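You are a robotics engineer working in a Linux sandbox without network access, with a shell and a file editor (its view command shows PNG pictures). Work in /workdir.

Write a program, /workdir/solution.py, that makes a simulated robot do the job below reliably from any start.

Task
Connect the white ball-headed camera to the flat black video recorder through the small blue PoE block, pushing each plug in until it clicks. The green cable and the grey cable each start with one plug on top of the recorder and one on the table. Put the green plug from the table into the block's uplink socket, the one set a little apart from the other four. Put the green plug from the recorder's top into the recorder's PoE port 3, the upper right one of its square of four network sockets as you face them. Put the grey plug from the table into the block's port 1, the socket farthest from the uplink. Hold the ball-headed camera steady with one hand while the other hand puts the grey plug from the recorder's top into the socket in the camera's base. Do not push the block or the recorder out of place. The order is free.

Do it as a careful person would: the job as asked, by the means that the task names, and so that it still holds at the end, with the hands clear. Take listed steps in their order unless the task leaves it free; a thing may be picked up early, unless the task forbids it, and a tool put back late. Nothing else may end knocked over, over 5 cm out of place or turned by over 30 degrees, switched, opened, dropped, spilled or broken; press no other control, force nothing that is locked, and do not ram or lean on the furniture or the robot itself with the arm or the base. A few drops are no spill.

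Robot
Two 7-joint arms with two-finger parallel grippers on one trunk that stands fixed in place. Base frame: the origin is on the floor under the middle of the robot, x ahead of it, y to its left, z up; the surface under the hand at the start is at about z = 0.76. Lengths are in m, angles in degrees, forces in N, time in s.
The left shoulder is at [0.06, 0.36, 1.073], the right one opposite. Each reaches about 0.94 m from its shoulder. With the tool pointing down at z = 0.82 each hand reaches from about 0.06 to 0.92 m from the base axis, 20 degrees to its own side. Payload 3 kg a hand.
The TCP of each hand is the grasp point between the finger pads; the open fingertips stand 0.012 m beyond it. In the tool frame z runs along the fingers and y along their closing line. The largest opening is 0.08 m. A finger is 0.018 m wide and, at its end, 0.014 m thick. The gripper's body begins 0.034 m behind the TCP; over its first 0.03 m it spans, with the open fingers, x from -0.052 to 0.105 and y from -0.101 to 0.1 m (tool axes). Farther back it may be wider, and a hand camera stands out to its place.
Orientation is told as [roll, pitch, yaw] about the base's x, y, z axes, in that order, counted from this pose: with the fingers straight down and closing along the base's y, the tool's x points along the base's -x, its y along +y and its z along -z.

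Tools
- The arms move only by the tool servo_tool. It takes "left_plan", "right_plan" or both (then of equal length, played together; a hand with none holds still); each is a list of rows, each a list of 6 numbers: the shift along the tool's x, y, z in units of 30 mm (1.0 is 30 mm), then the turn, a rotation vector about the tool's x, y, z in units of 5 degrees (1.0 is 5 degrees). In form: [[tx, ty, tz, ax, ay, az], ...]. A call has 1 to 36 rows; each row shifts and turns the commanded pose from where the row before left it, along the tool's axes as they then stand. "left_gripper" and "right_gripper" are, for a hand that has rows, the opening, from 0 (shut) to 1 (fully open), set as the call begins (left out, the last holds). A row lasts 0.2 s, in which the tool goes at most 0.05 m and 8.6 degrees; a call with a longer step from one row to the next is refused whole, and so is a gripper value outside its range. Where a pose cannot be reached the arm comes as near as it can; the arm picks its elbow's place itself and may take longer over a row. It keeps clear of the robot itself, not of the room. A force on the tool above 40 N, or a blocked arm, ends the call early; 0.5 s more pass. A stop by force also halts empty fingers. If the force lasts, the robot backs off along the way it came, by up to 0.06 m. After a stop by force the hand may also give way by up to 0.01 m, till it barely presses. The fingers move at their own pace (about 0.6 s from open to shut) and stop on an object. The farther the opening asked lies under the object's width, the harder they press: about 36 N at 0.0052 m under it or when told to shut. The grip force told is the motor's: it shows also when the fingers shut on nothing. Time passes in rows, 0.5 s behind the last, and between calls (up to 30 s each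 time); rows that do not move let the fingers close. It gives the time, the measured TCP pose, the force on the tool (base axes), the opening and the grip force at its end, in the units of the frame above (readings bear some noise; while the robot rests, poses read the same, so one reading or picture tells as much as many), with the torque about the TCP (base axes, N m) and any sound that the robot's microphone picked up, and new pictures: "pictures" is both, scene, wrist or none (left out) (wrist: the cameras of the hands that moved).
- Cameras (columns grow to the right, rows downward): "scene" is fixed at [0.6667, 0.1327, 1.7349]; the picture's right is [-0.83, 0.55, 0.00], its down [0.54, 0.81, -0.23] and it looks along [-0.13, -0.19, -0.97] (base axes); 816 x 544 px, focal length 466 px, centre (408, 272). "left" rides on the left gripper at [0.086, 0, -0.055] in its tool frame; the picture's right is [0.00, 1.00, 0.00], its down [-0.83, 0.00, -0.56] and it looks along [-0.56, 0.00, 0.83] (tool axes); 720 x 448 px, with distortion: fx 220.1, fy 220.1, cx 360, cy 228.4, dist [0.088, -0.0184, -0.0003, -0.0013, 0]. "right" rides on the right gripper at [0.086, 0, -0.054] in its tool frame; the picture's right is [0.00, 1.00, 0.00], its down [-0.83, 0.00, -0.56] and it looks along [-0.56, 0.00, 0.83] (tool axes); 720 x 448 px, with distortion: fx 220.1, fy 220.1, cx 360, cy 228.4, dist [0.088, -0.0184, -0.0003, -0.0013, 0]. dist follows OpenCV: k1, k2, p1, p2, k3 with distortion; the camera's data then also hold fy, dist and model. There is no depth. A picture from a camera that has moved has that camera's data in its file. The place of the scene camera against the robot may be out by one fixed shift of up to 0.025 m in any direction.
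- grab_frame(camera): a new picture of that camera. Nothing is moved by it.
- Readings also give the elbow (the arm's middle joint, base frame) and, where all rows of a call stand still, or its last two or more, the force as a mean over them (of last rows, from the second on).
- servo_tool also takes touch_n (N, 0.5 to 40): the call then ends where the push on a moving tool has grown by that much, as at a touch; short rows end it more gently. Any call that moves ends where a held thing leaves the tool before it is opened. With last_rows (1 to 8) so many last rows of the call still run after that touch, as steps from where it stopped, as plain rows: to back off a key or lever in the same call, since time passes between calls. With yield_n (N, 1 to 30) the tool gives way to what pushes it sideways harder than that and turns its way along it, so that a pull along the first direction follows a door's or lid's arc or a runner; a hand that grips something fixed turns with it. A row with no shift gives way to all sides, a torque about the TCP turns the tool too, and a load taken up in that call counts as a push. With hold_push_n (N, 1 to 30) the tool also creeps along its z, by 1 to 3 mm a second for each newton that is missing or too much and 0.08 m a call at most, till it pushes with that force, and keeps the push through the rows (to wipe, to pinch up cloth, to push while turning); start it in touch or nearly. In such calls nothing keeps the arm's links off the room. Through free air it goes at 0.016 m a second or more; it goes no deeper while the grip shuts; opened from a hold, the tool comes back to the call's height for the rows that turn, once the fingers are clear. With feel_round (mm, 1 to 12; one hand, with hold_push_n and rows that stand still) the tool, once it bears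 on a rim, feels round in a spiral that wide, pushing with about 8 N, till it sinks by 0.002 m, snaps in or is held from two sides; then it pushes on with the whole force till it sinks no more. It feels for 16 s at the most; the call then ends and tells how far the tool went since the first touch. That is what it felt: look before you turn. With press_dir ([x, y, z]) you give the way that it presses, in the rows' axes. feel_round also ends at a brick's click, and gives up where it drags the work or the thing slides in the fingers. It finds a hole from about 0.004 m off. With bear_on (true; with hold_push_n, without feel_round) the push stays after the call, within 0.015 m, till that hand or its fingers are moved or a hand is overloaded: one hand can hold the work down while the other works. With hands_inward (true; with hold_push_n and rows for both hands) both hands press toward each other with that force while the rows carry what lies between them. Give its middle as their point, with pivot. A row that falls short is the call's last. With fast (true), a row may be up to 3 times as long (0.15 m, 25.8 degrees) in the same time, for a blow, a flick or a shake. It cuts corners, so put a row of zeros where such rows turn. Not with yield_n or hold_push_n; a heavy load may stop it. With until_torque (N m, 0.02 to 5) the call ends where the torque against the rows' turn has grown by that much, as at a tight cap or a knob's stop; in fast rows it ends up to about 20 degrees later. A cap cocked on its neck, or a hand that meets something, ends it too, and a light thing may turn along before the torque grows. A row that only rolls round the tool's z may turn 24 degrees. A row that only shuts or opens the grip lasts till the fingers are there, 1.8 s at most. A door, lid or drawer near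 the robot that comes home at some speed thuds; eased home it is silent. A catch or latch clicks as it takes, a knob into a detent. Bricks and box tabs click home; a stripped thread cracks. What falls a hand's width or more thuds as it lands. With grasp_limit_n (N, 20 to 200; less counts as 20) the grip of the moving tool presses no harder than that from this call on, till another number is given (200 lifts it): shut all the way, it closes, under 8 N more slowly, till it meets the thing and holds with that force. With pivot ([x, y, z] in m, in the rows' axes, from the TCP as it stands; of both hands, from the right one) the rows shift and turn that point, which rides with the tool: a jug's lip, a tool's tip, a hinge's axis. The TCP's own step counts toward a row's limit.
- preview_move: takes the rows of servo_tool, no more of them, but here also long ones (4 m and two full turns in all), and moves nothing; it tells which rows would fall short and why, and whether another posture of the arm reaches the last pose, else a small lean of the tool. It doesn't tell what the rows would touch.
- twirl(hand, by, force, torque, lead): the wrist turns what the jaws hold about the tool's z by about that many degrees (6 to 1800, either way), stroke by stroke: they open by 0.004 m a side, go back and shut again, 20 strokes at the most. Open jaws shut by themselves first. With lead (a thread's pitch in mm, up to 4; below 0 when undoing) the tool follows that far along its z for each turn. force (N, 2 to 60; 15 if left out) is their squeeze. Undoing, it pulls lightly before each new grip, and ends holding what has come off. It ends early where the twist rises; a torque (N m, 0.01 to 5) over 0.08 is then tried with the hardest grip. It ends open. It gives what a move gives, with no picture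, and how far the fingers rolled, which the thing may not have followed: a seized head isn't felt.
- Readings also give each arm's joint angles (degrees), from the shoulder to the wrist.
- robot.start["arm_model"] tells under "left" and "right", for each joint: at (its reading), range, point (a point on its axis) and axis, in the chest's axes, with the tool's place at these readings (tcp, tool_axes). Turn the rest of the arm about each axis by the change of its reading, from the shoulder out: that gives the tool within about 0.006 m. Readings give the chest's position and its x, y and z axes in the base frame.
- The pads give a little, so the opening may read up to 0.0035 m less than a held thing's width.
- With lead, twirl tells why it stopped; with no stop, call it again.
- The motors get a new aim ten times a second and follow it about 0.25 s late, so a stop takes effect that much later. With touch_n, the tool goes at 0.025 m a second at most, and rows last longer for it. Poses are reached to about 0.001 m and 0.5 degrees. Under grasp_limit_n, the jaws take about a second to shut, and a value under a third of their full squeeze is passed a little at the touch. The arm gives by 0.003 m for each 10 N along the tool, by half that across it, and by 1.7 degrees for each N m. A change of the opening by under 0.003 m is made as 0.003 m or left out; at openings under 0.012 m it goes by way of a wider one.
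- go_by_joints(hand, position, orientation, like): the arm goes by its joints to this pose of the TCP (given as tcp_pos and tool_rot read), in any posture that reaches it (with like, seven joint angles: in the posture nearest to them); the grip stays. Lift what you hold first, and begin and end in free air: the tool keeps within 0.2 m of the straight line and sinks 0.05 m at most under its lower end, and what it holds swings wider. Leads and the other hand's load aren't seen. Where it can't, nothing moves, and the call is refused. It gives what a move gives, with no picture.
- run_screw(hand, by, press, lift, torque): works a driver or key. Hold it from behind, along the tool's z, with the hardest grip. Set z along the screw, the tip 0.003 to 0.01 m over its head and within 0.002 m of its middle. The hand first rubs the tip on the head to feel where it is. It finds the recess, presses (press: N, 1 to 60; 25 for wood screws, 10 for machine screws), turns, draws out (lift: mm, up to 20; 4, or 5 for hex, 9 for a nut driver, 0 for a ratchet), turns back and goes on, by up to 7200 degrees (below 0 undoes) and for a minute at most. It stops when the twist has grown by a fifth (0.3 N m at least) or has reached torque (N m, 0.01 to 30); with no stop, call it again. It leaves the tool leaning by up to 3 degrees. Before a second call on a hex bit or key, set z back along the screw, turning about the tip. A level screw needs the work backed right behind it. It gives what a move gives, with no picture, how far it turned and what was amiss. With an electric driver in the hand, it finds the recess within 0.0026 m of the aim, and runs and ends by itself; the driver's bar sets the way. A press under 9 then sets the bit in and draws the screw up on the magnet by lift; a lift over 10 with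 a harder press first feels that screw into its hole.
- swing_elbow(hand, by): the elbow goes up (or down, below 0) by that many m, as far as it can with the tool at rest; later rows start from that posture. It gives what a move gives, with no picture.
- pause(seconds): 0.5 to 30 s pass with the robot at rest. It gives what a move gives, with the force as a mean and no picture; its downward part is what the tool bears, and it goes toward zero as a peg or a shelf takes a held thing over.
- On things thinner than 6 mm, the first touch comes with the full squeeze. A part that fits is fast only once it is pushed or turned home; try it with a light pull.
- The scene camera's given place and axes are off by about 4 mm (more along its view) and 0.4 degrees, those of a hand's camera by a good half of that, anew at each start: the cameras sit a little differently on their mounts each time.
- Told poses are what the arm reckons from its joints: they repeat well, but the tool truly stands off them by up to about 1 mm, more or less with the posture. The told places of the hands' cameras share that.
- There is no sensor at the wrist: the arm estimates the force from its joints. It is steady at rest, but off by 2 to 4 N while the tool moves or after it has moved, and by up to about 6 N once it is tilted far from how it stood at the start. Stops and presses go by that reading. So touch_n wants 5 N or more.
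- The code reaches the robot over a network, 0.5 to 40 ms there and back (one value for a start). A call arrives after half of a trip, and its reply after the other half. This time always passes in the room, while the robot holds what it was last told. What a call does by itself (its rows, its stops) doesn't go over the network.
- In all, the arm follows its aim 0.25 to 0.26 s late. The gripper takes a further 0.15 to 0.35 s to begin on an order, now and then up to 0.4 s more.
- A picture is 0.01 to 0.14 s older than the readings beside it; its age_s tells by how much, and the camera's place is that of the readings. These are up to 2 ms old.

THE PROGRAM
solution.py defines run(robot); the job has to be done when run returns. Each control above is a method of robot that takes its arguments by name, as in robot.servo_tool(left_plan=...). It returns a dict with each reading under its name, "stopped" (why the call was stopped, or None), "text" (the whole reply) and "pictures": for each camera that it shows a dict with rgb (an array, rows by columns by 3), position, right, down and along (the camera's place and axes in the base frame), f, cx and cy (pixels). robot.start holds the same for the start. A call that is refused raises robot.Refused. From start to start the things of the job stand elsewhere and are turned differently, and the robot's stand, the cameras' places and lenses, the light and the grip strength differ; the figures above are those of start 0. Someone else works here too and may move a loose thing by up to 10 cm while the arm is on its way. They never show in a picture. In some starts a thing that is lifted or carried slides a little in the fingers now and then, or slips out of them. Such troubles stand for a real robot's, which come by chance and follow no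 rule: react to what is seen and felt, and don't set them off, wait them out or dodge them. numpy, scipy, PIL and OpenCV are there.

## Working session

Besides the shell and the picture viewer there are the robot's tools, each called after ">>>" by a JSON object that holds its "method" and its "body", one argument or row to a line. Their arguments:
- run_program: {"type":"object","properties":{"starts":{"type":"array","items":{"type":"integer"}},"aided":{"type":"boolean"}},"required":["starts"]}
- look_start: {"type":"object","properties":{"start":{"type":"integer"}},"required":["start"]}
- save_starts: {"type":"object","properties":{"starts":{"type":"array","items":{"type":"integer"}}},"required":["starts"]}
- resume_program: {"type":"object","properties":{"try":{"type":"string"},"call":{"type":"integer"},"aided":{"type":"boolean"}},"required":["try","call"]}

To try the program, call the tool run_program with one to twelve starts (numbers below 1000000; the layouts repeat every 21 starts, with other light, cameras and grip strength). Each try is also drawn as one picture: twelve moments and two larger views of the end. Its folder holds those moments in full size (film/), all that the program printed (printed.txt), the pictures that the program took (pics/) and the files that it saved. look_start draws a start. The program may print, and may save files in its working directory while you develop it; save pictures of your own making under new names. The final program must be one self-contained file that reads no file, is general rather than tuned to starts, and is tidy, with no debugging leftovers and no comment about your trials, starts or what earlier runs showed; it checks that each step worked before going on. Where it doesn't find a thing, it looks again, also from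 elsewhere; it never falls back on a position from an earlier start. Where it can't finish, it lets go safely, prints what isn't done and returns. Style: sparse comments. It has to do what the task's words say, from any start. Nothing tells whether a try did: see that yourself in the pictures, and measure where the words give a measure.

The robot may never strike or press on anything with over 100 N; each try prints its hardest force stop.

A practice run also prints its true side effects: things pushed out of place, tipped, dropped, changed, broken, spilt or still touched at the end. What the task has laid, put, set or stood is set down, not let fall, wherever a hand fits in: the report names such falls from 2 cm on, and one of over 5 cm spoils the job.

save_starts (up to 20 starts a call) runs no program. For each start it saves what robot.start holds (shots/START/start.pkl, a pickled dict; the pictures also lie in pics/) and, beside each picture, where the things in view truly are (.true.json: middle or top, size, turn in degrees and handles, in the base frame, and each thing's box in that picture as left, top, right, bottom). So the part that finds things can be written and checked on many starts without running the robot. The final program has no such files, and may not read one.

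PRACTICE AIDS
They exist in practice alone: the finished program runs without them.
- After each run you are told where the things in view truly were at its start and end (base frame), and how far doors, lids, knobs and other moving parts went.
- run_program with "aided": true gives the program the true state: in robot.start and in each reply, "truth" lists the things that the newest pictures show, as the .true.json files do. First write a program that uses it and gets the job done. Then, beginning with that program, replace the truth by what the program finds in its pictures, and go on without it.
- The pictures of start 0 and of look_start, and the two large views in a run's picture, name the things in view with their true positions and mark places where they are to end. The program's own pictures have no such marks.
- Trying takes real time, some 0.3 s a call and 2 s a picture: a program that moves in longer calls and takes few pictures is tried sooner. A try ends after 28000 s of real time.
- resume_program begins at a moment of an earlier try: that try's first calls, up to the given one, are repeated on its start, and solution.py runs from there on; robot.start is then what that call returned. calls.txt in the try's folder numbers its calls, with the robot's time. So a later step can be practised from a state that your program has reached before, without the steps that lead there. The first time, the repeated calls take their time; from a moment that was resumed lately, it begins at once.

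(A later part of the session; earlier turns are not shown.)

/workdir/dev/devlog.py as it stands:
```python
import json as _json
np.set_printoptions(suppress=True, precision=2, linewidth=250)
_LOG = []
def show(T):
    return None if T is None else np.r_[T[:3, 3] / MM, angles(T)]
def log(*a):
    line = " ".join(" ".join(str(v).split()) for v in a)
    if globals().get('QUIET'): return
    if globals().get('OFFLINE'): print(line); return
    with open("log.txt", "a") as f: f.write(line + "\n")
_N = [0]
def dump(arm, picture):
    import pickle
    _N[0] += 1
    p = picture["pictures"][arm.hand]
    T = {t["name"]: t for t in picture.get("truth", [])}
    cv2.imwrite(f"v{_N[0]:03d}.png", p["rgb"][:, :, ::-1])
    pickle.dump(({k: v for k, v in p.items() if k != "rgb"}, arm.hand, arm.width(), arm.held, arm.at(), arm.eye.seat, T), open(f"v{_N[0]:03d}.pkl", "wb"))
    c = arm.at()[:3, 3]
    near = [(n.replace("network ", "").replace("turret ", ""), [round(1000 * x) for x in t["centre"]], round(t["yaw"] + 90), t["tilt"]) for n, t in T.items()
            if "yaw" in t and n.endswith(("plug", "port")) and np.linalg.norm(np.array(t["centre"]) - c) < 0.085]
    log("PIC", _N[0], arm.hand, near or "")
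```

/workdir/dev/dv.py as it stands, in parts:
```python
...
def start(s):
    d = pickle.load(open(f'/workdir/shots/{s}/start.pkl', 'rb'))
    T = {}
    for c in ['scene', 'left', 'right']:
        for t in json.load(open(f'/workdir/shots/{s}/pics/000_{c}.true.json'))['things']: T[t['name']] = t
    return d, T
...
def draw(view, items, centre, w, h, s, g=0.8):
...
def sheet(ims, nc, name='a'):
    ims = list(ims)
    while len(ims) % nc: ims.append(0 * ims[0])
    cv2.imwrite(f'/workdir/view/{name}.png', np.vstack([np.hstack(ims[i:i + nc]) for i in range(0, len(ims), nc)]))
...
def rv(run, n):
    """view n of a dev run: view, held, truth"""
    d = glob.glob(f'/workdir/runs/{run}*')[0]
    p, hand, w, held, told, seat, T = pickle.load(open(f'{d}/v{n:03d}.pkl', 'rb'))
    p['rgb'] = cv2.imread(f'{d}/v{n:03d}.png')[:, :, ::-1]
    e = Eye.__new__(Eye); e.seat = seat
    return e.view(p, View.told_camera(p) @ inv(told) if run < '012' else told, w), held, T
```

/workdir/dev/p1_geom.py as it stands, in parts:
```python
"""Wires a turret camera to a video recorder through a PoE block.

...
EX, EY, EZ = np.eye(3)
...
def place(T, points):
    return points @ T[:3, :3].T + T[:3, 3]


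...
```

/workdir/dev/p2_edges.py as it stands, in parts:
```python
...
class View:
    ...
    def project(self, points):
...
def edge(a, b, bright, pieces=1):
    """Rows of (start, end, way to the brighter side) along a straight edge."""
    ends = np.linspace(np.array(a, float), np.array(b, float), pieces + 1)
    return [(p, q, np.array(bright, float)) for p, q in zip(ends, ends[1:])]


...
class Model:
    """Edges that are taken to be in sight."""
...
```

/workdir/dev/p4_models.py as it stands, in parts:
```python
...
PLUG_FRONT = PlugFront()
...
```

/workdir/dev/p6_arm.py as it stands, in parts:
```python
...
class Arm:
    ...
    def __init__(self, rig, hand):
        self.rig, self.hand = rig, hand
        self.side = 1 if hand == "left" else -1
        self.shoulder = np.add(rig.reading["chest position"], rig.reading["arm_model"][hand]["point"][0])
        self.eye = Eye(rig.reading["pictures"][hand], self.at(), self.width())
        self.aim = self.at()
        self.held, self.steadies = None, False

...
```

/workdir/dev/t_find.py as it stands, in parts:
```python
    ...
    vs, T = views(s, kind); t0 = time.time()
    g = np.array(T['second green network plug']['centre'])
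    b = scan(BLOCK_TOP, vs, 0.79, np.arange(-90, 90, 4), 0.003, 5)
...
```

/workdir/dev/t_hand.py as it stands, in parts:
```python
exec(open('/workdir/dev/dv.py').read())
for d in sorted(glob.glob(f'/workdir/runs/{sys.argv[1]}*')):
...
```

```bash
cd /workdir; cat > dev/t_a.py <<'EOF'
exec(open('/workdir/dev/dv.py').read())
ims=[]
B=Model(edge((2,-6,5),(2,6,5),EX)+edge((-8,-4,5),(-8,4,5),EX))
for run,ns in (('014_start4',(5,8,18,21)),('014_start8',(29,)),('014_start4',(61,))):
  for n in ns:
    v,held,T=rv(run,n)
    if n in(5,18,29,61): h0=held
    P=v.hand@h0
    c=v.project(place(P,np.array([-0.004,0,0.003])))
    ims.append(draw(v,[],c,40,44,8,g=1.1)); ims.append(draw(v,[(PLUG_FRONT,P,(0,0,255)),(B,P,(255,0,0))],c,40,44,8,g=1.1))
sheet(ims,4)
for s in range(21):
    d,T=start(s)
    g=lambda n:[round(x*1000) for x in T[n]['centre'][:2]] if n in T else None
    print(s,'turret',g('turret camera'),T['turret camera']['yaw']+90,'green2',g('second green network plug'),'chest',d['chest position'])
EOF
python3 dev/t_a.py
```

```text
0 turret [616, -22] 5.0 green2 [720, 130] chest [-0.0, -0.0001, 1.0729]
1 turret [604, -22] 175.0 green2 [720, 130] chest [0.0003, 0.0, 1.0729]
2 turret [651, 135] 6.0 green2 [720, 280] chest [-0.0, 0.0, 1.073]
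3 turret [680, 29] 10.0 green2 [770, 180] chest [0.0002, -0.0, 1.0732]
4 turret [710, 20] 0.0 green2 [820, 180] chest [-0.0, 0.0, 1.073]
5 turret [671, 86] -13.0 green2 [770, 230] chest [-0.0001, 0.0001, 1.073]
6 turret [610, 70] 0.0 green2 [720, 230] chest [0.0001, -0.0, 1.0729]
7 turret [660, 120] 0.0 green2 [770, 280] chest [0.0002, 0.0001, 1.073]
8 turret [625, -10] -73.0 green2 [720, 130] chest [0.0, -0.0001, 1.0731]
9 turret [660, 20] 0.0 green2 [770, 180] chest [0.0, -0.0001, 1.073]
10 turret [635, 84] 9.0 green2 [720, 230] chest [-0.0001, -0.0002, 1.073]
11 turret [660, 20] 0.0 green2 [770, 180] chest [-0.0, 0.0, 1.073]
12 turret [710, 20] 0.0 green2 [820, 180] chest [0.0, -0.0001, 1.0731]
13 turret [660, 120] 0.0 green2 [770, 280] chest [-0.0001, -0.0001, 1.073]
14 turret [610, 20] 0.0 green2 [720, 180] chest [-0.0, -0.0001, 1.073]
15 turret [660, 120] 0.0 green2 [770, 280] chest [-0.0002, 0.0001, 1.0732]
16 turret [610, 20] 0.0 green2 [720, 180] chest [0.0, 0.0, 1.0731]
17 turret [610, 20] 0.0 green2 [720, 180] chest [0.0001, 0.0, 1.0732]
18 turret [610, 20] 0.0 green2 [720, 180] chest [0.0003, -0.0001, 1.0728]
19 turret [610, 20] 0.0 green2 [720, 180] chest [0.0, 0.0001, 1.0729]
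20 turret [610, 20] 0.0 green2 [720, 180] chest [-0.0, -0.0001, 1.073]
```

View /workdir/view/a.png

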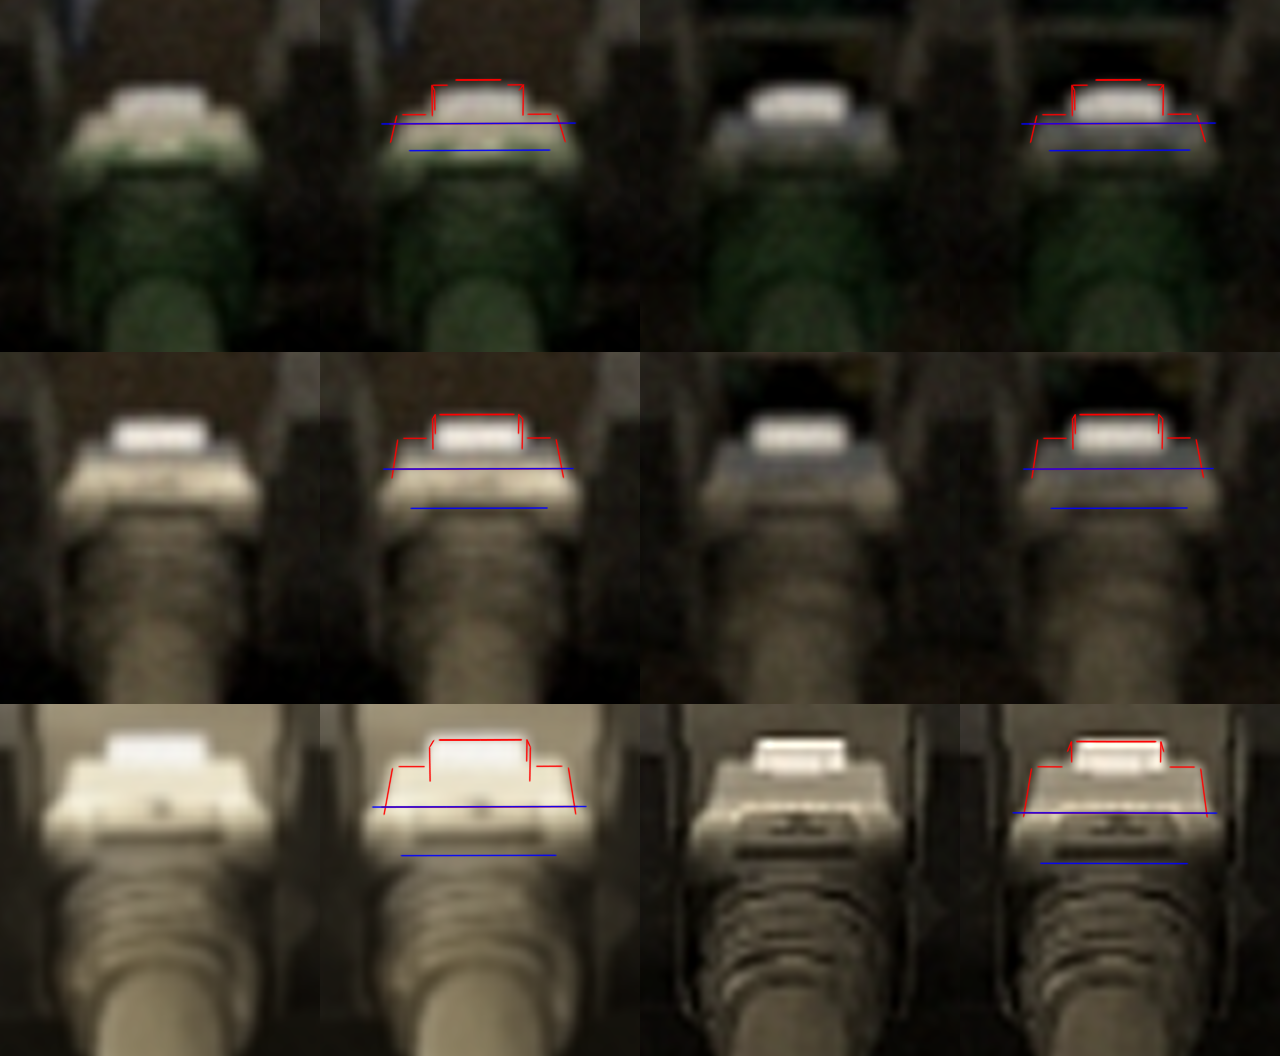

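```bash
cd /workdir; ls; ls dev; wc -l dev/p*.py; cat dev/p1_geom.py dev/p2_edges.py
```

```text
dev
pics
runs
shots
solution.py
start0
view
base.py
build.py
devlog.py
dv.py
e1.py
e2.py
e3.py
e4.py
e5.py
p1_geom.py
p2_edges.py
p3_hand.py
p4_models.py
p5_find.py
p6_arm.py
p7_task.py
summ.py
t_a.py
t_block.py
t_find.py
t_find2.py
t_fing.py
t_hand.py
t_plug.py
t_probe.py
t_top.py
t_tur.py
tile.py
tile2.py
vis0.py
x1.py
x2.py
x3.py
   90 dev/p1_geom.py
  179 dev/p2_edges.py
   36 dev/p3_hand.py
  134 dev/p4_models.py
  162 dev/p5_find.py
  124 dev/p6_arm.py
  252 dev/p7_task.py
  977 total
"""Wires a turret camera to a video recorder through a PoE block.

Things are found in the hand cameras' pictures by fitting edge models of their shapes. A pose is a
4x4 matrix; a thing's x axis is the way a plug goes in, its z axis is up. Models are in millimetres.
"""
import contextlib
import itertools

import cv2
import numpy as np
from scipy.spatial.transform import Rotation

MM = 0.001
EX, EY, EZ = np.eye(3)
DOWN = np.diag([-1.0, 1.0, -1.0])
HANDS = ("left", "right")


# ---------------------------------------------------------------- poses

def pose(p=(0, 0, 0), yaw=0.0, pitch=0.0, roll=0.0):
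    """Pitch raises the x axis."""
    T = np.eye(4)
    T[:3, :3] = Rotation.from_euler("xyz", [roll, -pitch, yaw], degrees=True).as_matrix()
    T[:3, 3] = p
    return T


def tool(p=(0, 0, 0), yaw=0.0, lean=0.0, roll=0.0):
    """Fingers down, leaning forward by lean."""
    T = pose(p, yaw, lean, roll)
    T[:3, :3] = T[:3, :3] @ DOWN
    return T


def shifted(T, x=0.0, y=0.0, z=0.0):
    return T @ pose((x, y, z))


def raised(T, z):
    return pose((0, 0, z)) @ T


def at_least(T, z):
    return raised(T, max(z - T[2, 3], 0.0))


def angles(T):
    """Yaw, pitch and roll as pose() takes them."""
    roll, pitch, yaw = Rotation.from_matrix(T[:3, :3]).as_euler("xyz", degrees=True)
    return yaw, -pitch, roll


def heading(T):
    return np.degrees(np.arctan2(T[1, 0], T[0, 0]))


def level(T):
    return pose(T[:3, 3], heading(T))


def wrap(angle):
    return (angle + 180.0) % 360.0 - 180.0


def inv(T):
    return np.linalg.inv(T)


def place(T, points):
    return points @ T[:3, :3].T + T[:3, 3]


def apart(A, B):
    return float(np.linalg.norm(A[:3, 3] - B[:3, 3]))


def turn_between(A, B):
    return float(np.degrees(Rotation.from_matrix(A[:3, :3].T @ B[:3, :3]).magnitude()))


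def nudges(q, pivot=(0, 0, 0)):
    """Poses from rows of (x, y, z in mm, roll, pitch, yaw in degrees), turning about pivot (mm)."""
    q = np.atleast_2d(q)
    T = np.tile(np.eye(4), (len(q), 1, 1))
    T[:, :3, :3] = Rotation.from_euler("xyz", q[:, 3:] * [1, -1, 1], degrees=True).as_matrix()
    T[:, :3, 3] = (q[:, :3] + pivot - T[:, :3, :3] @ pivot) * MM
    return T


# ---------------------------------------------------------------- pictures and edge fitting

class View:
    """A picture with the pose of its camera (axes: right, down, along)."""

    def __init__(self, picture, camera=None):
        self.camera = self.told_camera(picture) if camera is None else camera
        self.rgb = np.asarray(picture["rgb"], np.float32)
        self.focal = np.array([picture["f"], picture.get("fy", picture["f"])])
        self.centre = np.array([picture["cx"], picture["cy"]])
        self.dist = np.asarray(picture.get("dist", np.zeros(5)), float)
        self.grey = cv2.GaussianBlur(self.rgb @ np.float32([0.3, 0.55, 0.15]), (0, 0), 0.6)
        self.free = np.ones(self.grey.shape, np.float32)
        self.slopes = {}

    @staticmethod
    def told_camera(picture):
        u, _, v = np.linalg.svd(np.array([picture[k] for k in ("right", "down", "along")], float).T)
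        camera = pose(picture["position"])
        camera[:3, :3] = u @ v
        return camera

    def project(self, points):
        q = (points - self.camera[:3, 3]) @ self.camera[:3, :3]
        depth = np.maximum(q[..., 2], 1e-3)
        x, y = q[..., 0] / depth, q[..., 1] / depth
        r = np.minimum(x * x + y * y, 4.0)
        k1, k2, p1, p2 = self.dist[:4]
        gain = 1 + r * (k1 + r * k2)
        u = x * gain + 2 * p1 * x * y + p2 * (r + 2 * x * x)
        v = y * gain + 2 * p2 * x * y + p1 * (r + 2 * y * y)
        return np.clip(np.stack([u, v], -1) * self.focal + self.centre, -5000, 5000)

    def cover(self, points):
        """Marks what lies behind the hull of these points as not seen."""
        hull = cv2.convexHull(np.round(self.project(points)).astype(np.int32))
        cv2.fillConvexPoly(self.free, hull, 0.0)

    def slope(self, blur):
        """The brightness gradient, squashed to a length below one."""
        if blur not in self.slopes:
            image = cv2.GaussianBlur(np.sqrt(self.grey + 10), (0, 0), blur)
            g = np.dstack([cv2.Sobel(image, -1, 1, 0), cv2.Sobel(image, -1, 0, 1)]) / 8
            self.slopes[blur] = g / (np.linalg.norm(g, axis=2, keepdims=True) + 0.25 / (0.5 + blur))
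        return self.slopes[blur]


def sample(image, uv, how=cv2.INTER_LINEAR):
    flat = uv.reshape(-1, 2).astype(np.float32)
    padded = np.zeros(((len(flat) // 1024 + 1) * 1024, 2), np.float32)
    padded[:len(flat)] = flat
    values = cv2.remap(image, padded.reshape(-1, 1024, 2), None, how)
    return values.reshape(len(padded), -1)[:len(flat)].reshape(uv.shape[:-1] + image.shape[2:])


def edge(a, b, bright, pieces=1):
    """Rows of (start, end, way to the brighter side) along a straight edge."""
    ends = np.linspace(np.array(a, float), np.array(b, float), pieces + 1)
    return [(p, q, np.array(bright, float)) for p, q in zip(ends, ends[1:])]


def mirrored(edges):
    return edges + [tuple(v * [1, -1, 1] for v in e) for e in edges]


def corners(low, high):
    return np.array(list(itertools.product(*zip(low, high))), float) * MM


class Model:
    """Edges that are taken to be in sight."""

    def __init__(self, edges):
        self.edges = np.array(edges) * MM
        self.size = len(edges)

    def seen(self, T, view):
        return self.edges


class Solid(Model):
    """A bright thing of which the outline counts: the creases that a line of sight passes by."""
    margin, depth = 0.3, 40.0

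    def holds(self, x, y, z):
        raise NotImplementedError

    def creases(self, eye):
        return self.edges / MM

    def seen(self, T, view):
        eye = place(inv(T), view.camera[:3, 3]) / MM
        edges = self.creases(eye)
        beside = edges[:, :2].mean(1) - self.margin * edges[:, 2]
        rays = (eye - beside) / np.linalg.norm(eye - beside, axis=1, keepdims=True)
        points = beside[:, None] + np.linspace(-self.depth, self.depth, 160)[:, None] * rays[:, None]
        return edges[~self.holds(*np.moveaxis(points, -1, 0)).any(1)] * MM


def in_picture(edges, T, view):
    """Middles, half spans and bright-side normals, in pixels, of edges at one pose or many."""
    R, p = T[..., :3, :3], T[..., None, :3, 3]
    middle = edges[:, :2].mean(1)
    a, b, c = (view.project(v @ np.swapaxes(R, -1, -2) + p) for v in (edges[:, 0], edges[:, 1], middle + edges[:, 2]))
    middle, half = (a + b) / 2, (b - a) / 2
    normal = half[..., ::-1] * [1, -1] / (np.linalg.norm(half, axis=-1, keepdims=True) + 1e-9)
    return middle, half, normal * np.sign(((c - middle) * normal).sum(-1, keepdims=True))


def agreement(model, poses, views, blur=0.5):
    """For each pose, how well the pictures bear out the model's edges, from -1 to 1."""
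    total, count = np.zeros(len(poses)), np.zeros(len(poses))
    for view in views:
        edges = model.seen(poses[len(poses) // 2], view)
        for i in range(0, len(poses), 4000):
            middle, half, normal = in_picture(edges, poses[i:i + 4000], view)
            for along in (-0.5, 0.5):
                uv = middle + along * half
                free = sample(view.free, uv)
                total[i:i + 4000] += (free * (sample(view.slope(blur), uv) * normal).sum(-1)).sum(-1)
                count[i:i + 4000] += free.sum(-1)
    return total / np.maximum(count, model.size)


def search(model, T, views, blur=0.5, pivot=(0, 0, 0), **spans):
    """The best pose on a grid around T; spans are x=(reach, step) and so on, in mm and degrees."""
    axes = []
    for name in ("x", "y", "z", "roll", "pitch", "yaw"):
        reach, step = spans.get(name, (0, 1))
        axes.append(np.arange(-round(reach / step), round(reach / step) + 1) * step)
    poses = T @ nudges(np.stack(np.meshgrid(*axes, indexing="ij"), -1).reshape(-1, 6), pivot)
    scores = agreement(model, poses, views, blur)
    return poses[scores.argmax()], scores.max()


def find_edges(edges, T, view, reach):
    """Where each edge truly lies in the picture, with its normal and a weight."""
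    middle, half, normal = in_picture(edges, T, view)
    steps = np.arange(-reach - 0.75, reach + 0.76, 0.25)
    uv = (middle[:, None, None] + np.linspace(-0.85, 0.85, 7)[:, None, None] * half[:, None, None]
          + steps[:, None] * normal[:, None, None])
    profile = sample(view.grey, uv, cv2.INTER_CUBIC).mean(1)
    slope, steps = profile[:, 4:] - profile[:, :-4], steps[2:-2]
    inner = slope[:, 1:-1]
    peaks = np.where((inner >= slope[:, :-2]) & (inner >= slope[:, 2:]), inner, 0)
    peaks = peaks * np.exp(-0.5 * (steps[1:-1] / reach) ** 2)
    k, rows = peaks.argmax(1) + 1, np.arange(len(edges))
    before, top, after = slope[rows, k - 1], slope[rows, k], slope[rows, k + 1]
    offset = steps[k] + 0.125 * np.clip((after - before) / np.maximum(2 * top - before - after, 1e-6), -1, 1)
    contrast = np.maximum(peaks.max(1), 0) / np.sqrt(np.maximum(profile[rows, k + 2], 0) + 20)
    length = 2 * np.linalg.norm(half, axis=1)
    free = sample(view.free, uv[:, ::3, len(steps) // 2 + 2]).min(1) > 0.99
    weight = contrast ** 2 / (contrast ** 2 + 0.5) * np.minimum(length / 6, 1) * free
    return middle + offset[:, None] * normal, normal, weight, free


def fit(model, T, views, slack, pivot=(0, 0, 0), reaches=(2.5, 1.5, 1.25)):
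    """Refines a pose. slack: how far it may be off T along each axis (mm, degrees).

    Gives the pose and the share of the visible edges that were found in place."""
    slack = np.maximum(np.array(slack, float), 1e-4)
    q = np.zeros(6)
    probes = np.vstack([np.zeros(6), 0.01 * np.eye(6)])
    for reach in reaches:
        now = T @ nudges(q, pivot)[0]
        sets = [(view, model.seen(now, view)) for view in views]
        found = [find_edges(edges, now, view, reach) for view, edges in sets]
        target, normal, weight, free = (np.concatenate(part) for part in zip(*found))
        for _ in range(4):
            poses = T @ nudges(q + probes, pivot)
            middle = np.concatenate([in_picture(edges, poses, view)[0] for view, edges in sets], 1)
            miss = ((middle - target) * normal).sum(-1)
            J = (miss[1:] - miss[0]).T / 0.01
            w = weight / (1 + (miss[0] / (0.3 * reach)) ** 2) / 0.25 ** 2
            q = q - np.linalg.solve(J.T @ (w[:, None] * J) + np.diag(slack ** -2), J.T @ (w * miss[0]) + q / slack ** 2)
    good = (np.abs(miss[0]) < 0.8) & (weight > 0.15)
    return T @ nudges(q, pivot)[0], good.sum() / max(free.sum(), model.size / 2)
```

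```bash
cd /workdir; cat dev/p3_hand.py dev/p4_models.py dev/p5_find.py
```

```text
# ---------------------------------------------------------------- the hand cameras

def finger_model(width):
    h = width / MM / 2
    return Model(mirrored(
        edge((8.7, h + 9.73, -3), (8.7, h + 9.73, 9), EY, 3)
        + edge((8.7, h + 14.76, -3), (8.7, h + 14.76, 9), -EY, 2)
        + edge((8.7, h + 9.5, 10.45), (8.7, h + 13, 10.45), -EZ)
        + edge((-7, h + 8.5, -5.17), (7, h + 8.5, -5.17), EY - EZ, 3)
        + edge((9.5, h + 15.44, -5.5), (9.5, h + 24.91, -19.5), -EY, 3)
        + edge((10, h + 25.96, -22), (10, h + 25.96, -28), -EY)))


class Eye:
    """A hand camera, its seat on the hand measured from the open fingers in its own picture."""

    def __init__(self, picture, hand_pose, width):
        view, model = View(picture), finger_model(width)
        guess, _ = search(model, hand_pose, [view], 1.2, x=(7, 1.4), y=(7, 0.7), z=(7, 0.7))
        seen, _ = fit(model, guess, [view], (2.5, 2.5, 2.5, 0.3, 0.3, 0.3))
        self.seat = inv(seen) @ view.camera

    def view(self, picture, hand, width):
        view = View(picture, hand @ self.seat)
        view.hand = hand
        h = width / MM / 2
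        for side in (1, -1):
            tip = corners((-9.5, h - 0.4, -7), (9.5, h + 16, 12.5)) * [1, side, 1]
            arm = corners((-11, h + 8, -7), (11, h + 17, -5)) * [1, side, 1]
            root = corners((-13, h + 5, -36), (13, h + 28, -19)) * [1, side, 1]
            view.cover(place(hand, tip))
            view.cover(place(hand, np.vstack([arm, root])))
        view.cover(place(hand, corners((-50, -100, -36), (14, 100, -34))))
        return view


# ---------------------------------------------------------------- the things

TABLE = 0.76
RECORDER_HEIGHT = 0.047
PLUG_HEIGHT = 0.005


def outline(x0, x1, y0, y1, z, pieces):
    return (edge((x0, y0 + 3, z), (x0, y1 - 3, z), EX + EZ, pieces) + edge((x1, y0 + 3, z), (x1, y1 - 3, z), -EX, pieces)
            + edge((x0 + 3, y0, z), (x1 - 3, y0, z), EY, pieces) + edge((x0 + 3, y1, z), (x1 - 3, y1, z), -EY, pieces))


def ring(centre, radius, axis, lift=0.0, pieces=28):
    axis = axis / np.linalg.norm(axis)
    u = np.cross(axis, EY + 0.01 * EX)
    u /= np.linalg.norm(u)
    turn = np.linspace(0, 2 * np.pi, pieces + 1)[:, None]
    out = np.cos(turn) * u + np.sin(turn) * np.cross(axis, u)
    points = np.array(centre) + radius * out
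    return [(points[i], points[i + 1], lift * axis - (out[i] + out[i + 1]) / 2) for i in range(pieces)]


def hole(half, top, bottom):
    return (mirrored(edge((0, half, bottom + 0.8), (0, half, 1.5), EY))
            + edge((0, -2.5, top), (0, 2.5, top), EZ) + edge((0, -5, bottom), (0, 5, bottom), -EZ, 2))


def rim(half, top, bottom):
    return (mirrored(edge((0, half, -5), (0, half, 5), -EY, 2))
            + edge((0, -6.5, top), (0, 6.5, top), -EZ, 2) + edge((0, -6.5, bottom), (0, 6.5, bottom), EZ, 2))


def set_at(edges, where, up=1):
    flip = np.array([1, 1, up])
    return [(a * flip + where, b * flip + where, bright * flip) for a, b, bright in edges]


class TurretShape(Solid):
    BASE, BASE_TOP, BALL, BALL_HEIGHT, MOUTH, HOUSING = 48.5, 22.8, 36.5, 51.5, -62.8, 14.1
    margin, depth = 1.2, 110.0

    def __init__(self):
        x, y, z = self.MOUTH, self.HOUSING, self.BASE_TOP
        super().__init__(ring((0, 0, z), self.BASE, EZ, -1) + ring((0, 0, 0), self.BASE, EZ, 1) + mirrored(
            edge((x, y, z), (-47, y, z), -EY - EZ, 2) + edge((x, y, 0), (-47, y, 0), EZ - EY, 2)
            + edge((x, y, 1), (x, y, z - 1), EX - EY, 3)
            + edge((x, 0, z), (x, y - 1, z), EX - EZ, 2) + edge((x, 0, 0), (x, y - 1, 0), EX + EZ, 2)))
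        self.size = 24

    def holds(self, x, y, z):
        base = (np.hypot(x, y) < self.BASE) | (x > self.MOUTH) & (x < 0) & (abs(y) < self.HOUSING)
        ball = x ** 2 + y ** 2 + (z - self.BALL_HEIGHT) ** 2 < self.BALL ** 2
        lens = (x + 18) ** 2 + y ** 2 + (z - self.BALL_HEIGHT - 6) ** 2 < 27 ** 2
        return base & (z > 0) & (z < self.BASE_TOP) | ball | lens

    def creases(self, eye):
        way = eye - self.BALL_HEIGHT * EZ
        near = self.BALL ** 2 / (way @ way)
        ball = ring(self.BALL_HEIGHT * EZ + near * way, self.BALL * np.sqrt(1 - near), way, 0, 20)
        return np.concatenate([self.edges / MM, ball])


class TurretFront(TurretShape):
    """The outline together with the socket."""

    def __init__(self):
        super().__init__()
        x, y, z = self.MOUTH, self.HOUSING, self.BASE_TOP
        self.marks = np.array(set_at(HOLE, TURRET_SOCKET) * 2 + edge((x, 1 - y, z), (x, y - 1, z), EZ, 4)) * MM

    def creases(self, eye):
        return self.edges / MM

    def seen(self, T, view):
        return np.concatenate([super().seen(T, view), self.marks])


class PlugFront(Solid):
    """The nose, the latch and the boot's front edge, as they show between the fingers."""

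    def __init__(self):
        def top(x, y):
            return x, y, self.latch(x)
        super().__init__(mirrored(
            edge((10, 5.8, 2.7), (22, 5.8, 2.7), -EY - EZ) + edge((22.5, 3.7, 2.7), (22.5, 5.4, 2.7), -EX - EZ)
            + edge(top(22.5, 0), top(22.5, 2.7), -EX - EZ) * 2 + edge(top(13, 3.05), top(22, 3.05), -EY - EZ)
            + edge((22.5, 3.05, 3), top(22.5, 3.05), -EX - EY)
            + edge(top(4.5, 0), top(4.5, 1.4), EX - EZ) * 2 + edge(top(12.5, 2), top(12.5, 3), EX - EZ)
            + edge((12.5, 3.05, 4), top(12.5, 3.05), EX - EY) + edge((4.5, 1.6, 6), top(4.5, 1.6), EX - EY)))
        self.marks = np.array(edge((2, -5.5, 5), (2, 5.5, 5), EX + EZ, 3)) * MM
        self.size = 10

    def seen(self, T, view):
        return np.concatenate([super().seen(T, view), self.marks])

    @staticmethod
    def latch(x):
        return 4.3 + 0.16 * (22.5 - x)

    def holds(self, x, y, z):
        y = abs(y)
        latch = (z < self.latch(x)) & ((x > 12.5) & (y < 3.05) | (x > 4.5) & (y < 1.6))
        return (x > -11) & (x < 22.5) & (z > -5) & ((x < 2) & (y < 6.7) & (z < 5) | (y < 5.8) & (z < 2.7) | latch)


HOLE = hole(6.2, 5.55, -4.8)
MOUTH = Model(mirrored(edge((0, 6.2, -1), (0, 6.2, 2), EY) + edge((0, 0, 5.55), (0, 2.5, 5.55), EZ)
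                       + edge((0, 3.9, 2.8), (0, 5.7, 2.8), EZ) + edge((0, 3.3, 3.2), (0, 3.3, 5.1), EY)))
NOSE = 22.5
PLUG = Model(mirrored(
    edge((6, 5.8, 2.7), (21, 5.8, 2.7), -EY, 3) + edge((-9, 6.75, 3.5), (1, 6.75, 3.5), -EY, 2)
    + edge((-12, 5.5, 1), (-22, 3.9, 0), -EY, 2) + edge((-24, 2.75, 0), (-30, 2.75, 0), -EY)
    + edge((NOSE, 3.7, 2.7), (NOSE, 5.4, 2.7), -EX - EZ) + edge((NOSE, 0, 4.3), (NOSE, 2.6, 4.3), -EX - EZ)))
PLUG_FRONT = PlugFront()
PLUG_BOXES = (((-30, -6.5, -5), (4, 6.5, 5.5)), ((0, -6.3, -4), (NOSE, 6.3, 3.3)),
              ((4, -3.6, 0), (NOSE, 3.6, 5)), ((4, -2.2, 0), (6, 2.2, 7.8)))

UPLINK, BLOCK_PORT_1 = (-40, -43, 14.4), (-40, 47, 14.4)
BLOCK_TOP = outline(-40, 39, -63, 63, 30, 8)
BLOCK_FACE = Model(edge((-40, -60, 30), (-40, 60, 30), EZ, 8) + [
    e for y in (-43, -13, 7, 27, 47) for e in set_at(rim(8.15, 6.85, -6.85) + HOLE, (-40, y, 14.4))])

RECORDER_PORT_3 = (-143, 129, 31.2)
RECORDER_TOP = outline(-142.5, 142.5, -187.5, 187.5, 47, 20)
RECORDER_FACE = Model(set_at(
    [e for y in (0, 17) for z, up in ((0, 1), (-13.8, -1)) for e in set_at(HOLE, (0, y, z), up)]
    + edge((0, 25.2, -19), (0, 25.2, 5), -EY, 3) + edge((0, -8.2, -19), (0, -8.2, 5), EY, 3)
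    + edge((0, -7, -20.4), (0, 24, -20.4), EZ, 3) + edge((0, -7, 6.6), (0, 24, 6.6), -EZ, 3)
    + edge((0, -70, 15), (0, 55, 15), EZ, 8) + edge((0, -70, -27.7), (0, 55, -27.7), EZ, 8)
    + edge((0, 55, -23), (0, 55, 10), -EY, 3), RECORDER_PORT_3))

TURRET_SOCKET = (TurretShape.MOUTH, 0, 10.5)


# ---------------------------------------------------------------- finding

def scan(edges, views, z, yaws, step, count):
    """The places on the table where the pictures, laid out on the plane at z, best match a flat outline."""
    xs, ys = np.arange(0.3, 1.12, step), np.arange(-0.62, 0.62, step)
    grid = np.stack(np.meshgrid(xs, ys, [z], indexing="ij"), -1)[:, :, 0]
    field, weight = 0, 0
    for view in views:
        uv = view.project(grid)
        flat = cv2.GaussianBlur(np.sqrt(sample(view.grey, uv) + 10), (0, 0), 0.8)
        g = np.dstack([cv2.Sobel(flat, -1, 0, 1), cv2.Sobel(flat, -1, 1, 0)]) / 8
        g /= cv2.dilate(np.linalg.norm(g, axis=2), np.ones((5, 5)))[..., None] + 0.1
        free = cv2.erode(sample(view.free, uv), np.ones((5, 5)))
        free *= np.linalg.norm(grid - view.camera[:3, 3], axis=2).astype(np.float32) ** -2
        field, weight = field + g * free[..., None], weight + free
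    field = field / (weight[..., None] + 1)
    edges = np.array(edges)[:, :, :2]
    points = np.concatenate([edges[:, 0] * (1 - t) + edges[:, 1] * t for t in (0.17, 0.5, 0.83)]) * MM / step
    normals = np.tile(edges[:, 2] / np.linalg.norm(edges[:, 2], axis=1, keepdims=True), (3, 1))
    half = int(np.linalg.norm(points, axis=1).max()) + 2
    scores = []
    for yaw in yaws:
        R = pose(yaw=yaw)[:2, :2]
        kernel = np.zeros((2 * half + 1, 2 * half + 1, 2), np.float32)
        np.add.at(kernel, tuple(np.round(points @ R.T).astype(int).T + half), normals @ R.T / len(points))
        scores.append(sum(cv2.filter2D(field[..., k], -1, kernel[..., k], borderType=cv2.BORDER_CONSTANT) for k in (0, 1)))
    best, turn = np.max(scores, 0), np.argmax(scores, 0)
    peaks = np.argwhere(best >= cv2.dilate(best, np.ones((half, half))))
    peaks = peaks[np.argsort(-best[tuple(peaks.T)])[:count]]
    return [pose((xs[i], ys[j], z), yaws[turn[i, j]]) for i, j in peaks]


def tint(points, views):
    """The typical colour at these points, with the gripper's white body as (1, 1, 1)."""
    seen = []
    for view in views:
        uv = view.project(points)
        white = np.median(view.rgb[-8:, 300:420], (0, 1)) + 1
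        seen.append((sample(view.rgb, uv) / white)[sample(view.free, uv) > 0.99])
    seen = np.concatenate(seen)
    return np.median(seen, 0) + 0.01 if len(seen) > 3 else np.zeros(3)


def patch(x, y, z):
    return np.array(list(itertools.product(np.linspace(-x, x, 5), np.linspace(-y, y, 5), [z]))) * MM


class Device:
    """A thing with sockets. Its pose has the origin on the table under its middle."""
    turns = (0,)
    pose = None

    def socket(self, where):
        return self.pose @ pose(np.array(where) * MM)

    def find(self, views):
        """Looks over the whole table."""
        span = (3 * self.step / MM, 0.6 * self.step / MM)
        guesses = [raised(T, -self.height) for T in scan(self.top, views, TABLE + self.height, self.yaws, self.step, 8)]
        guesses = [T for T in guesses if self.looks_right(tint(place(T, self.patch), views))]
        guesses = [search(self.body, T @ pose(yaw=turn), views, 1.0, x=span, y=span) for T in guesses for turn in self.turns]
        best, found = self.least, None
        for guess, _ in sorted(guesses, key=lambda g: -g[1])[:3]:
            guess, _ = search(self.body, guess, views, 0.8, x=(3, 1), y=(3, 1), yaw=(5, 1))
            T, _ = fit(self.body, guess, views, (4, 4, 1, 0, 0, 3))
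            score = agreement(self.body, T[None], views, 1.0)[0]
            if score > best:
                best, found = score, T
        log("find", self.name, show(found), round(best, 2))  #DEV
        if found is not None:
            self.pose = found
        return found is not None

    def track(self, views, where, reach, turn):
        """Measures the pose anew from close pictures, if the socket is within reach (mm) of where it was."""
        step = max(reach / 8, 0.5)
        guess = pose((*self.pose[:2, 3], TABLE), heading(self.pose))
        guess, _ = search(self.face, guess, views, 0.5 + step / 2, where,
                          x=(reach, 2 * step), y=(reach, step), z=(2, step), yaw=(turn, 2))
        T, share = fit(self.face, guess, views, (2, 2, 1, 0.15, 0.15, 1.5), where)
        log("track", self.name, show(T @ pose(np.array(where) * MM)), round(share, 2), len(views))  #DEV
        if share > 0.5:
            self.pose = T
        return share > 0.5

    def centre(self, view, where):
        """Corrects the socket's place across the line of sight from the picture that also shows the plug."""
        T, share = fit(MOUTH, self.socket(where), [view], (0, 0.6, 0.6, 0, 0, 0), reaches=(1.75, 1.25))
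        log("centre", show(inv(self.socket(where)) @ T)[1:3], round(share, 2))  #DEV
        if share > 0.5:
            self.pose = T @ pose(-np.array(where) * MM)

    def pushed(self, arm, where):
        """Follows the thing as a plug shoves it; a heavy or held one stays put."""


class Block(Device):
    name, height, step, least, yaws = "PoE block", 0.03, 0.003, 0.5, np.arange(-90, 90, 4)
    top, body, face, patch = BLOCK_TOP, Model(BLOCK_TOP), BLOCK_FACE, patch(30, 50, 30)

    @staticmethod
    def looks_right(c):
        return c[2] > 1.22 * c[0]

    def pushed(self, arm, where):
        view = arm.look()
        arm.hide_plug(view)
        guess, _ = search(self.face, self.pose, [view], 0.5, where, x=(8, 1), y=(2, 0.5), yaw=(4, 1))
        self.pose, _ = fit(self.face, guess, [view], (2, 1, 0.15, 0, 0, 1.5), where)


class Recorder(Device):
    name, height, step, least, yaws = "recorder", RECORDER_HEIGHT, 0.005, 0.36, np.arange(-90, 90, 2)
    top, body, face, patch = RECORDER_TOP, Model(RECORDER_TOP), RECORDER_FACE, patch(120, 160, 47)

    @staticmethod
    def looks_right(c):
        return 0.7 * c.max() < c.min() and c.max() < 0.75 and c[2] < 1.1 * c[1]

    def under(self, T, margin=0.0):
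        x, y, _ = place(inv(self.pose), T[:3, 3])
        return abs(x) < 0.1425 + margin and abs(y) < 0.1875 + margin


class Turret(Device):
    name, height, step, least, yaws, turns = "camera", 0.015, 0.003, 0.6, [0], range(0, 360, 12)
    top, body, face, patch = ring((0, 0, 0), TurretShape.BASE, EZ), TurretShape(), TurretFront(), patch(20, 20, 40)

    @staticmethod
    def looks_right(c):
        return c.min() > 0.5


def plug_colour(T, views):
    boot = np.array([(x, y, 4) for x in (-9, -6, -3) for y in (-4, 4)] + [(-14, 0, 3), (-18, 0, 3)]) * MM
    c = tint(place(T, boot), views)
    if c[1] > 1.15 * max(c[0], c[2]):
        return "green"
    return "grey" if c.min() > max(0.72 * c.max(), 0.3) else None


def fit_plug(guess, views, reach, turn):
    """The plug's pose and colour; no colour if no plug lies there."""
    guess, _ = search(PLUG, guess, views, 0.8, x=(reach, 1), y=(reach, 1), yaw=(turn, 2.5))
    T, _ = fit(PLUG, guess, views, (2, 2, 0.5, 0, 0, 4))
    score = agreement(PLUG, T[None], views)[0]
    return T, score, plug_colour(T, views) if score > 0.5 else None


def find_plugs(views, recorder):
    """Pose, score and colour of the plugs on the table and on the recorder."""
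    found = []
    for z in (TABLE + PLUG_HEIGHT, TABLE + RECORDER_HEIGHT + PLUG_HEIGHT):
        on_top = z > TABLE + RECORDER_HEIGHT
        for guess in scan(PLUG.edges / MM, views, z + 0.003, np.arange(0, 360, 10), 0.0016, 24):
            if recorder.under(guess) == on_top:
                found.append(fit_plug(raised(guess, -0.003), views, 3, 7.5))
    found = [plug for plug in found if plug[2]]
    for T, score, colour in found: log("plug", colour, show(T), round(score, 2))  #DEV
    return found
```

```bash
cd /workdir; cat dev/p6_arm.py
```

```text
# ---------------------------------------------------------------- the arms

class Trouble(Exception):
    """A step did not work."""


class Rig:
    """The robot and its latest readings."""

    def __init__(self, robot):
        self.robot, self.reading, self.clicks = robot, robot.start, 0

    def servo(self, **arguments):
        try:
            self.reading = self.robot.servo_tool(**arguments)
        except self.robot.Refused as refusal:
            raise Trouble(f"a move was refused: {refusal}")
        self.clicks += "snap" in str(self.reading.get("heard", ""))
        return not self.reading["stopped"]


class Arm:
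    FLANGE, WRIST_OFFSET, REACH = 0.207, 0.088, 0.712
    GRIP_POINT = (-4, 0, 0)

    def __init__(self, rig, hand):
        self.rig, self.hand = rig, hand
        self.side = 1 if hand == "left" else -1
        self.shoulder = np.add(rig.reading["chest position"], rig.reading["arm_model"][hand]["point"][0])
        self.eye = Eye(rig.reading["pictures"][hand], self.at(), self.width())
        self.aim = self.at()
        self.held, self.steadies = None, False

    def at(self):
        roll, pitch, yaw = self.rig.reading[self.hand + "_tool_rot"]
        return tool(self.rig.reading[self.hand + "_tcp_pos"], yaw, -pitch, roll)

    def width(self):
        return self.rig.reading[self.hand + "_width"]

    def force(self):
        return np.array(self.rig.reading[self.hand + "_force"])

    def reaches(self, T):
        way = place(T, -self.FLANGE * EZ) - self.shoulder
        along = way @ T[:3, 2]
        return np.hypot(along, np.sqrt(way @ way - along ** 2) - self.WRIST_OFFSET) < self.REACH

    def stance(self, T):
        """Place, yaw, lean and roll, with the yaw counted the way round that the wrist can turn."""
        yaw, lean, roll = angles(T @ tool())
        middle = -60 * self.side
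        return np.r_[T[:3, 3], middle + wrap(yaw - middle), lean, roll]

    def between(self, start, goal, pace):
        a, b = self.stance(start), self.stance(goal)
        count = int(1.6 * max(apart(start, goal) / pace, np.linalg.norm((b - a)[3:]) / 8)) + 1
        eased = (1 - np.cos(np.linspace(0, np.pi, count + 1)[1:])) / 2
        return [tool(v[:3], *v[3:]) for v in a + eased[:, None] * (b - a)]

    def row(self, goal):
        """The servo counts in tenths of a millimetre, so the aim is kept in such steps too."""
        step = inv(self.aim) @ goal
        shift, turn = step[:3, 3].round(4), Rotation.from_matrix(step[:3, :3]).as_rotvec(degrees=True).round(1)
        step[:3, 3], step[:3, :3] = shift, Rotation.from_rotvec(turn, degrees=True).as_matrix()
        self.aim = self.aim @ step
        return np.r_[shift / 0.03, turn / 5].tolist()

    def go(self, *goals, pace=0.045, grip=None, rest=0, **options):
        """Moves through the poses and tells whether the hand arrived."""
        path = (self.aim,) + goals
        rows = [self.row(T) for A, B in zip(path, path[1:]) for T in self.between(A, B, pace)] + [[0.0] * 6] * rest
        if grip is not None:
            options[self.hand + "_gripper"] = grip
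        ran = all(self.rig.servo(**{self.hand + "_plan": rows[i:i + 36]}, **options) for i in range(0, len(rows), 36))
        arrived = ran and apart(self.at(), self.aim) < 0.008 and turn_between(self.at(), self.aim) < 3
        log("go", self.hand, self.rig.reading["t"], self.stance(path[-1]) * [1e3, 1e3, 1e3, 1, 1, 1], "err", (self.at() - path[-1])[:3, 3] / MM, round(turn_between(self.at(), self.aim), 1), "F", self.force(), self.width(), self.rig.reading[self.hand + "_grasp_force"], self.rig.reading["stopped"] or "", self.rig.reading.get("heard", ""), "" if arrived else "SHORT", [l for l in self.rig.reading["text"].splitlines() if not l.startswith(("t:", "left", "right", "chest", "heard"))] or "")  #DEV
        if not arrived:
            self.aim = self.at()
        if self.held is not None and self.width() < 0.009:
            self.held = None
            raise Trouble("the plug slipped out of the fingers")
        return arrived

    def move(self, *goals, **options):
        if not self.go(*goals, **options):
            raise Trouble(f"the {self.hand} hand was stopped on its way")

    def travel(self, goal, height, **options):
        self.move(at_least(self.aim, height), at_least(goal, height), goal, **options)

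    def fingers(self, opening):
        self.go(grip=opening, rest=4)

    def park(self):
        self.travel(tool((0.45, 0.42 * self.side, 1.0)), 0.95)

    def holding(self, plug):
        """The hand's pose that puts the held plug at this pose."""
        return plug @ inv(self.held)

    def look(self):
        picture = self.rig.robot.grab_frame(camera=self.hand)
        dump(self, picture)  #DEV
        return self.eye.view(picture["pictures"][self.hand], self.at(), self.width())

    def look_at_plug(self, view):
        """Measures how the plug sits in the fingers; tells whether it was made out."""
        before, pivot = view.hand @ self.held, self.GRIP_POINT
        guesses = [search(PLUG_FRONT, before @ nudges((0, 0, 0, 0, pitch, 0), pivot)[0], [view], 0.6, pivot,
                          y=(0.5, 0.5), z=(4, 0.5), pitch=(3, 1)) for pitch in range(-30, 31, 6)]
        guess, score = max(guesses, key=lambda g: g[1] - 0.003 * turn_between(g[0], before) - 12 * apart(g[0], before))
        T, share = fit(PLUG_FRONT, guess, [view], (0, 0.4, 0.5, 0, 2, 0.3), pivot, (1.5, 1.25))
        log("held", show(inv(before) @ T), "nose", place(inv(before) @ T, NOSE * MM * EX) / MM - NOSE * EX, round(score, 2), round(share, 2))  #DEV
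        if share > 0.7:
            self.held = inv(view.hand) @ T
        self.hide_plug(view)
        return share > 0.7

    def hide_plug(self, view):
        for low, high in PLUG_BOXES:
            view.cover(place(view.hand @ self.held, corners(low, high)))
```

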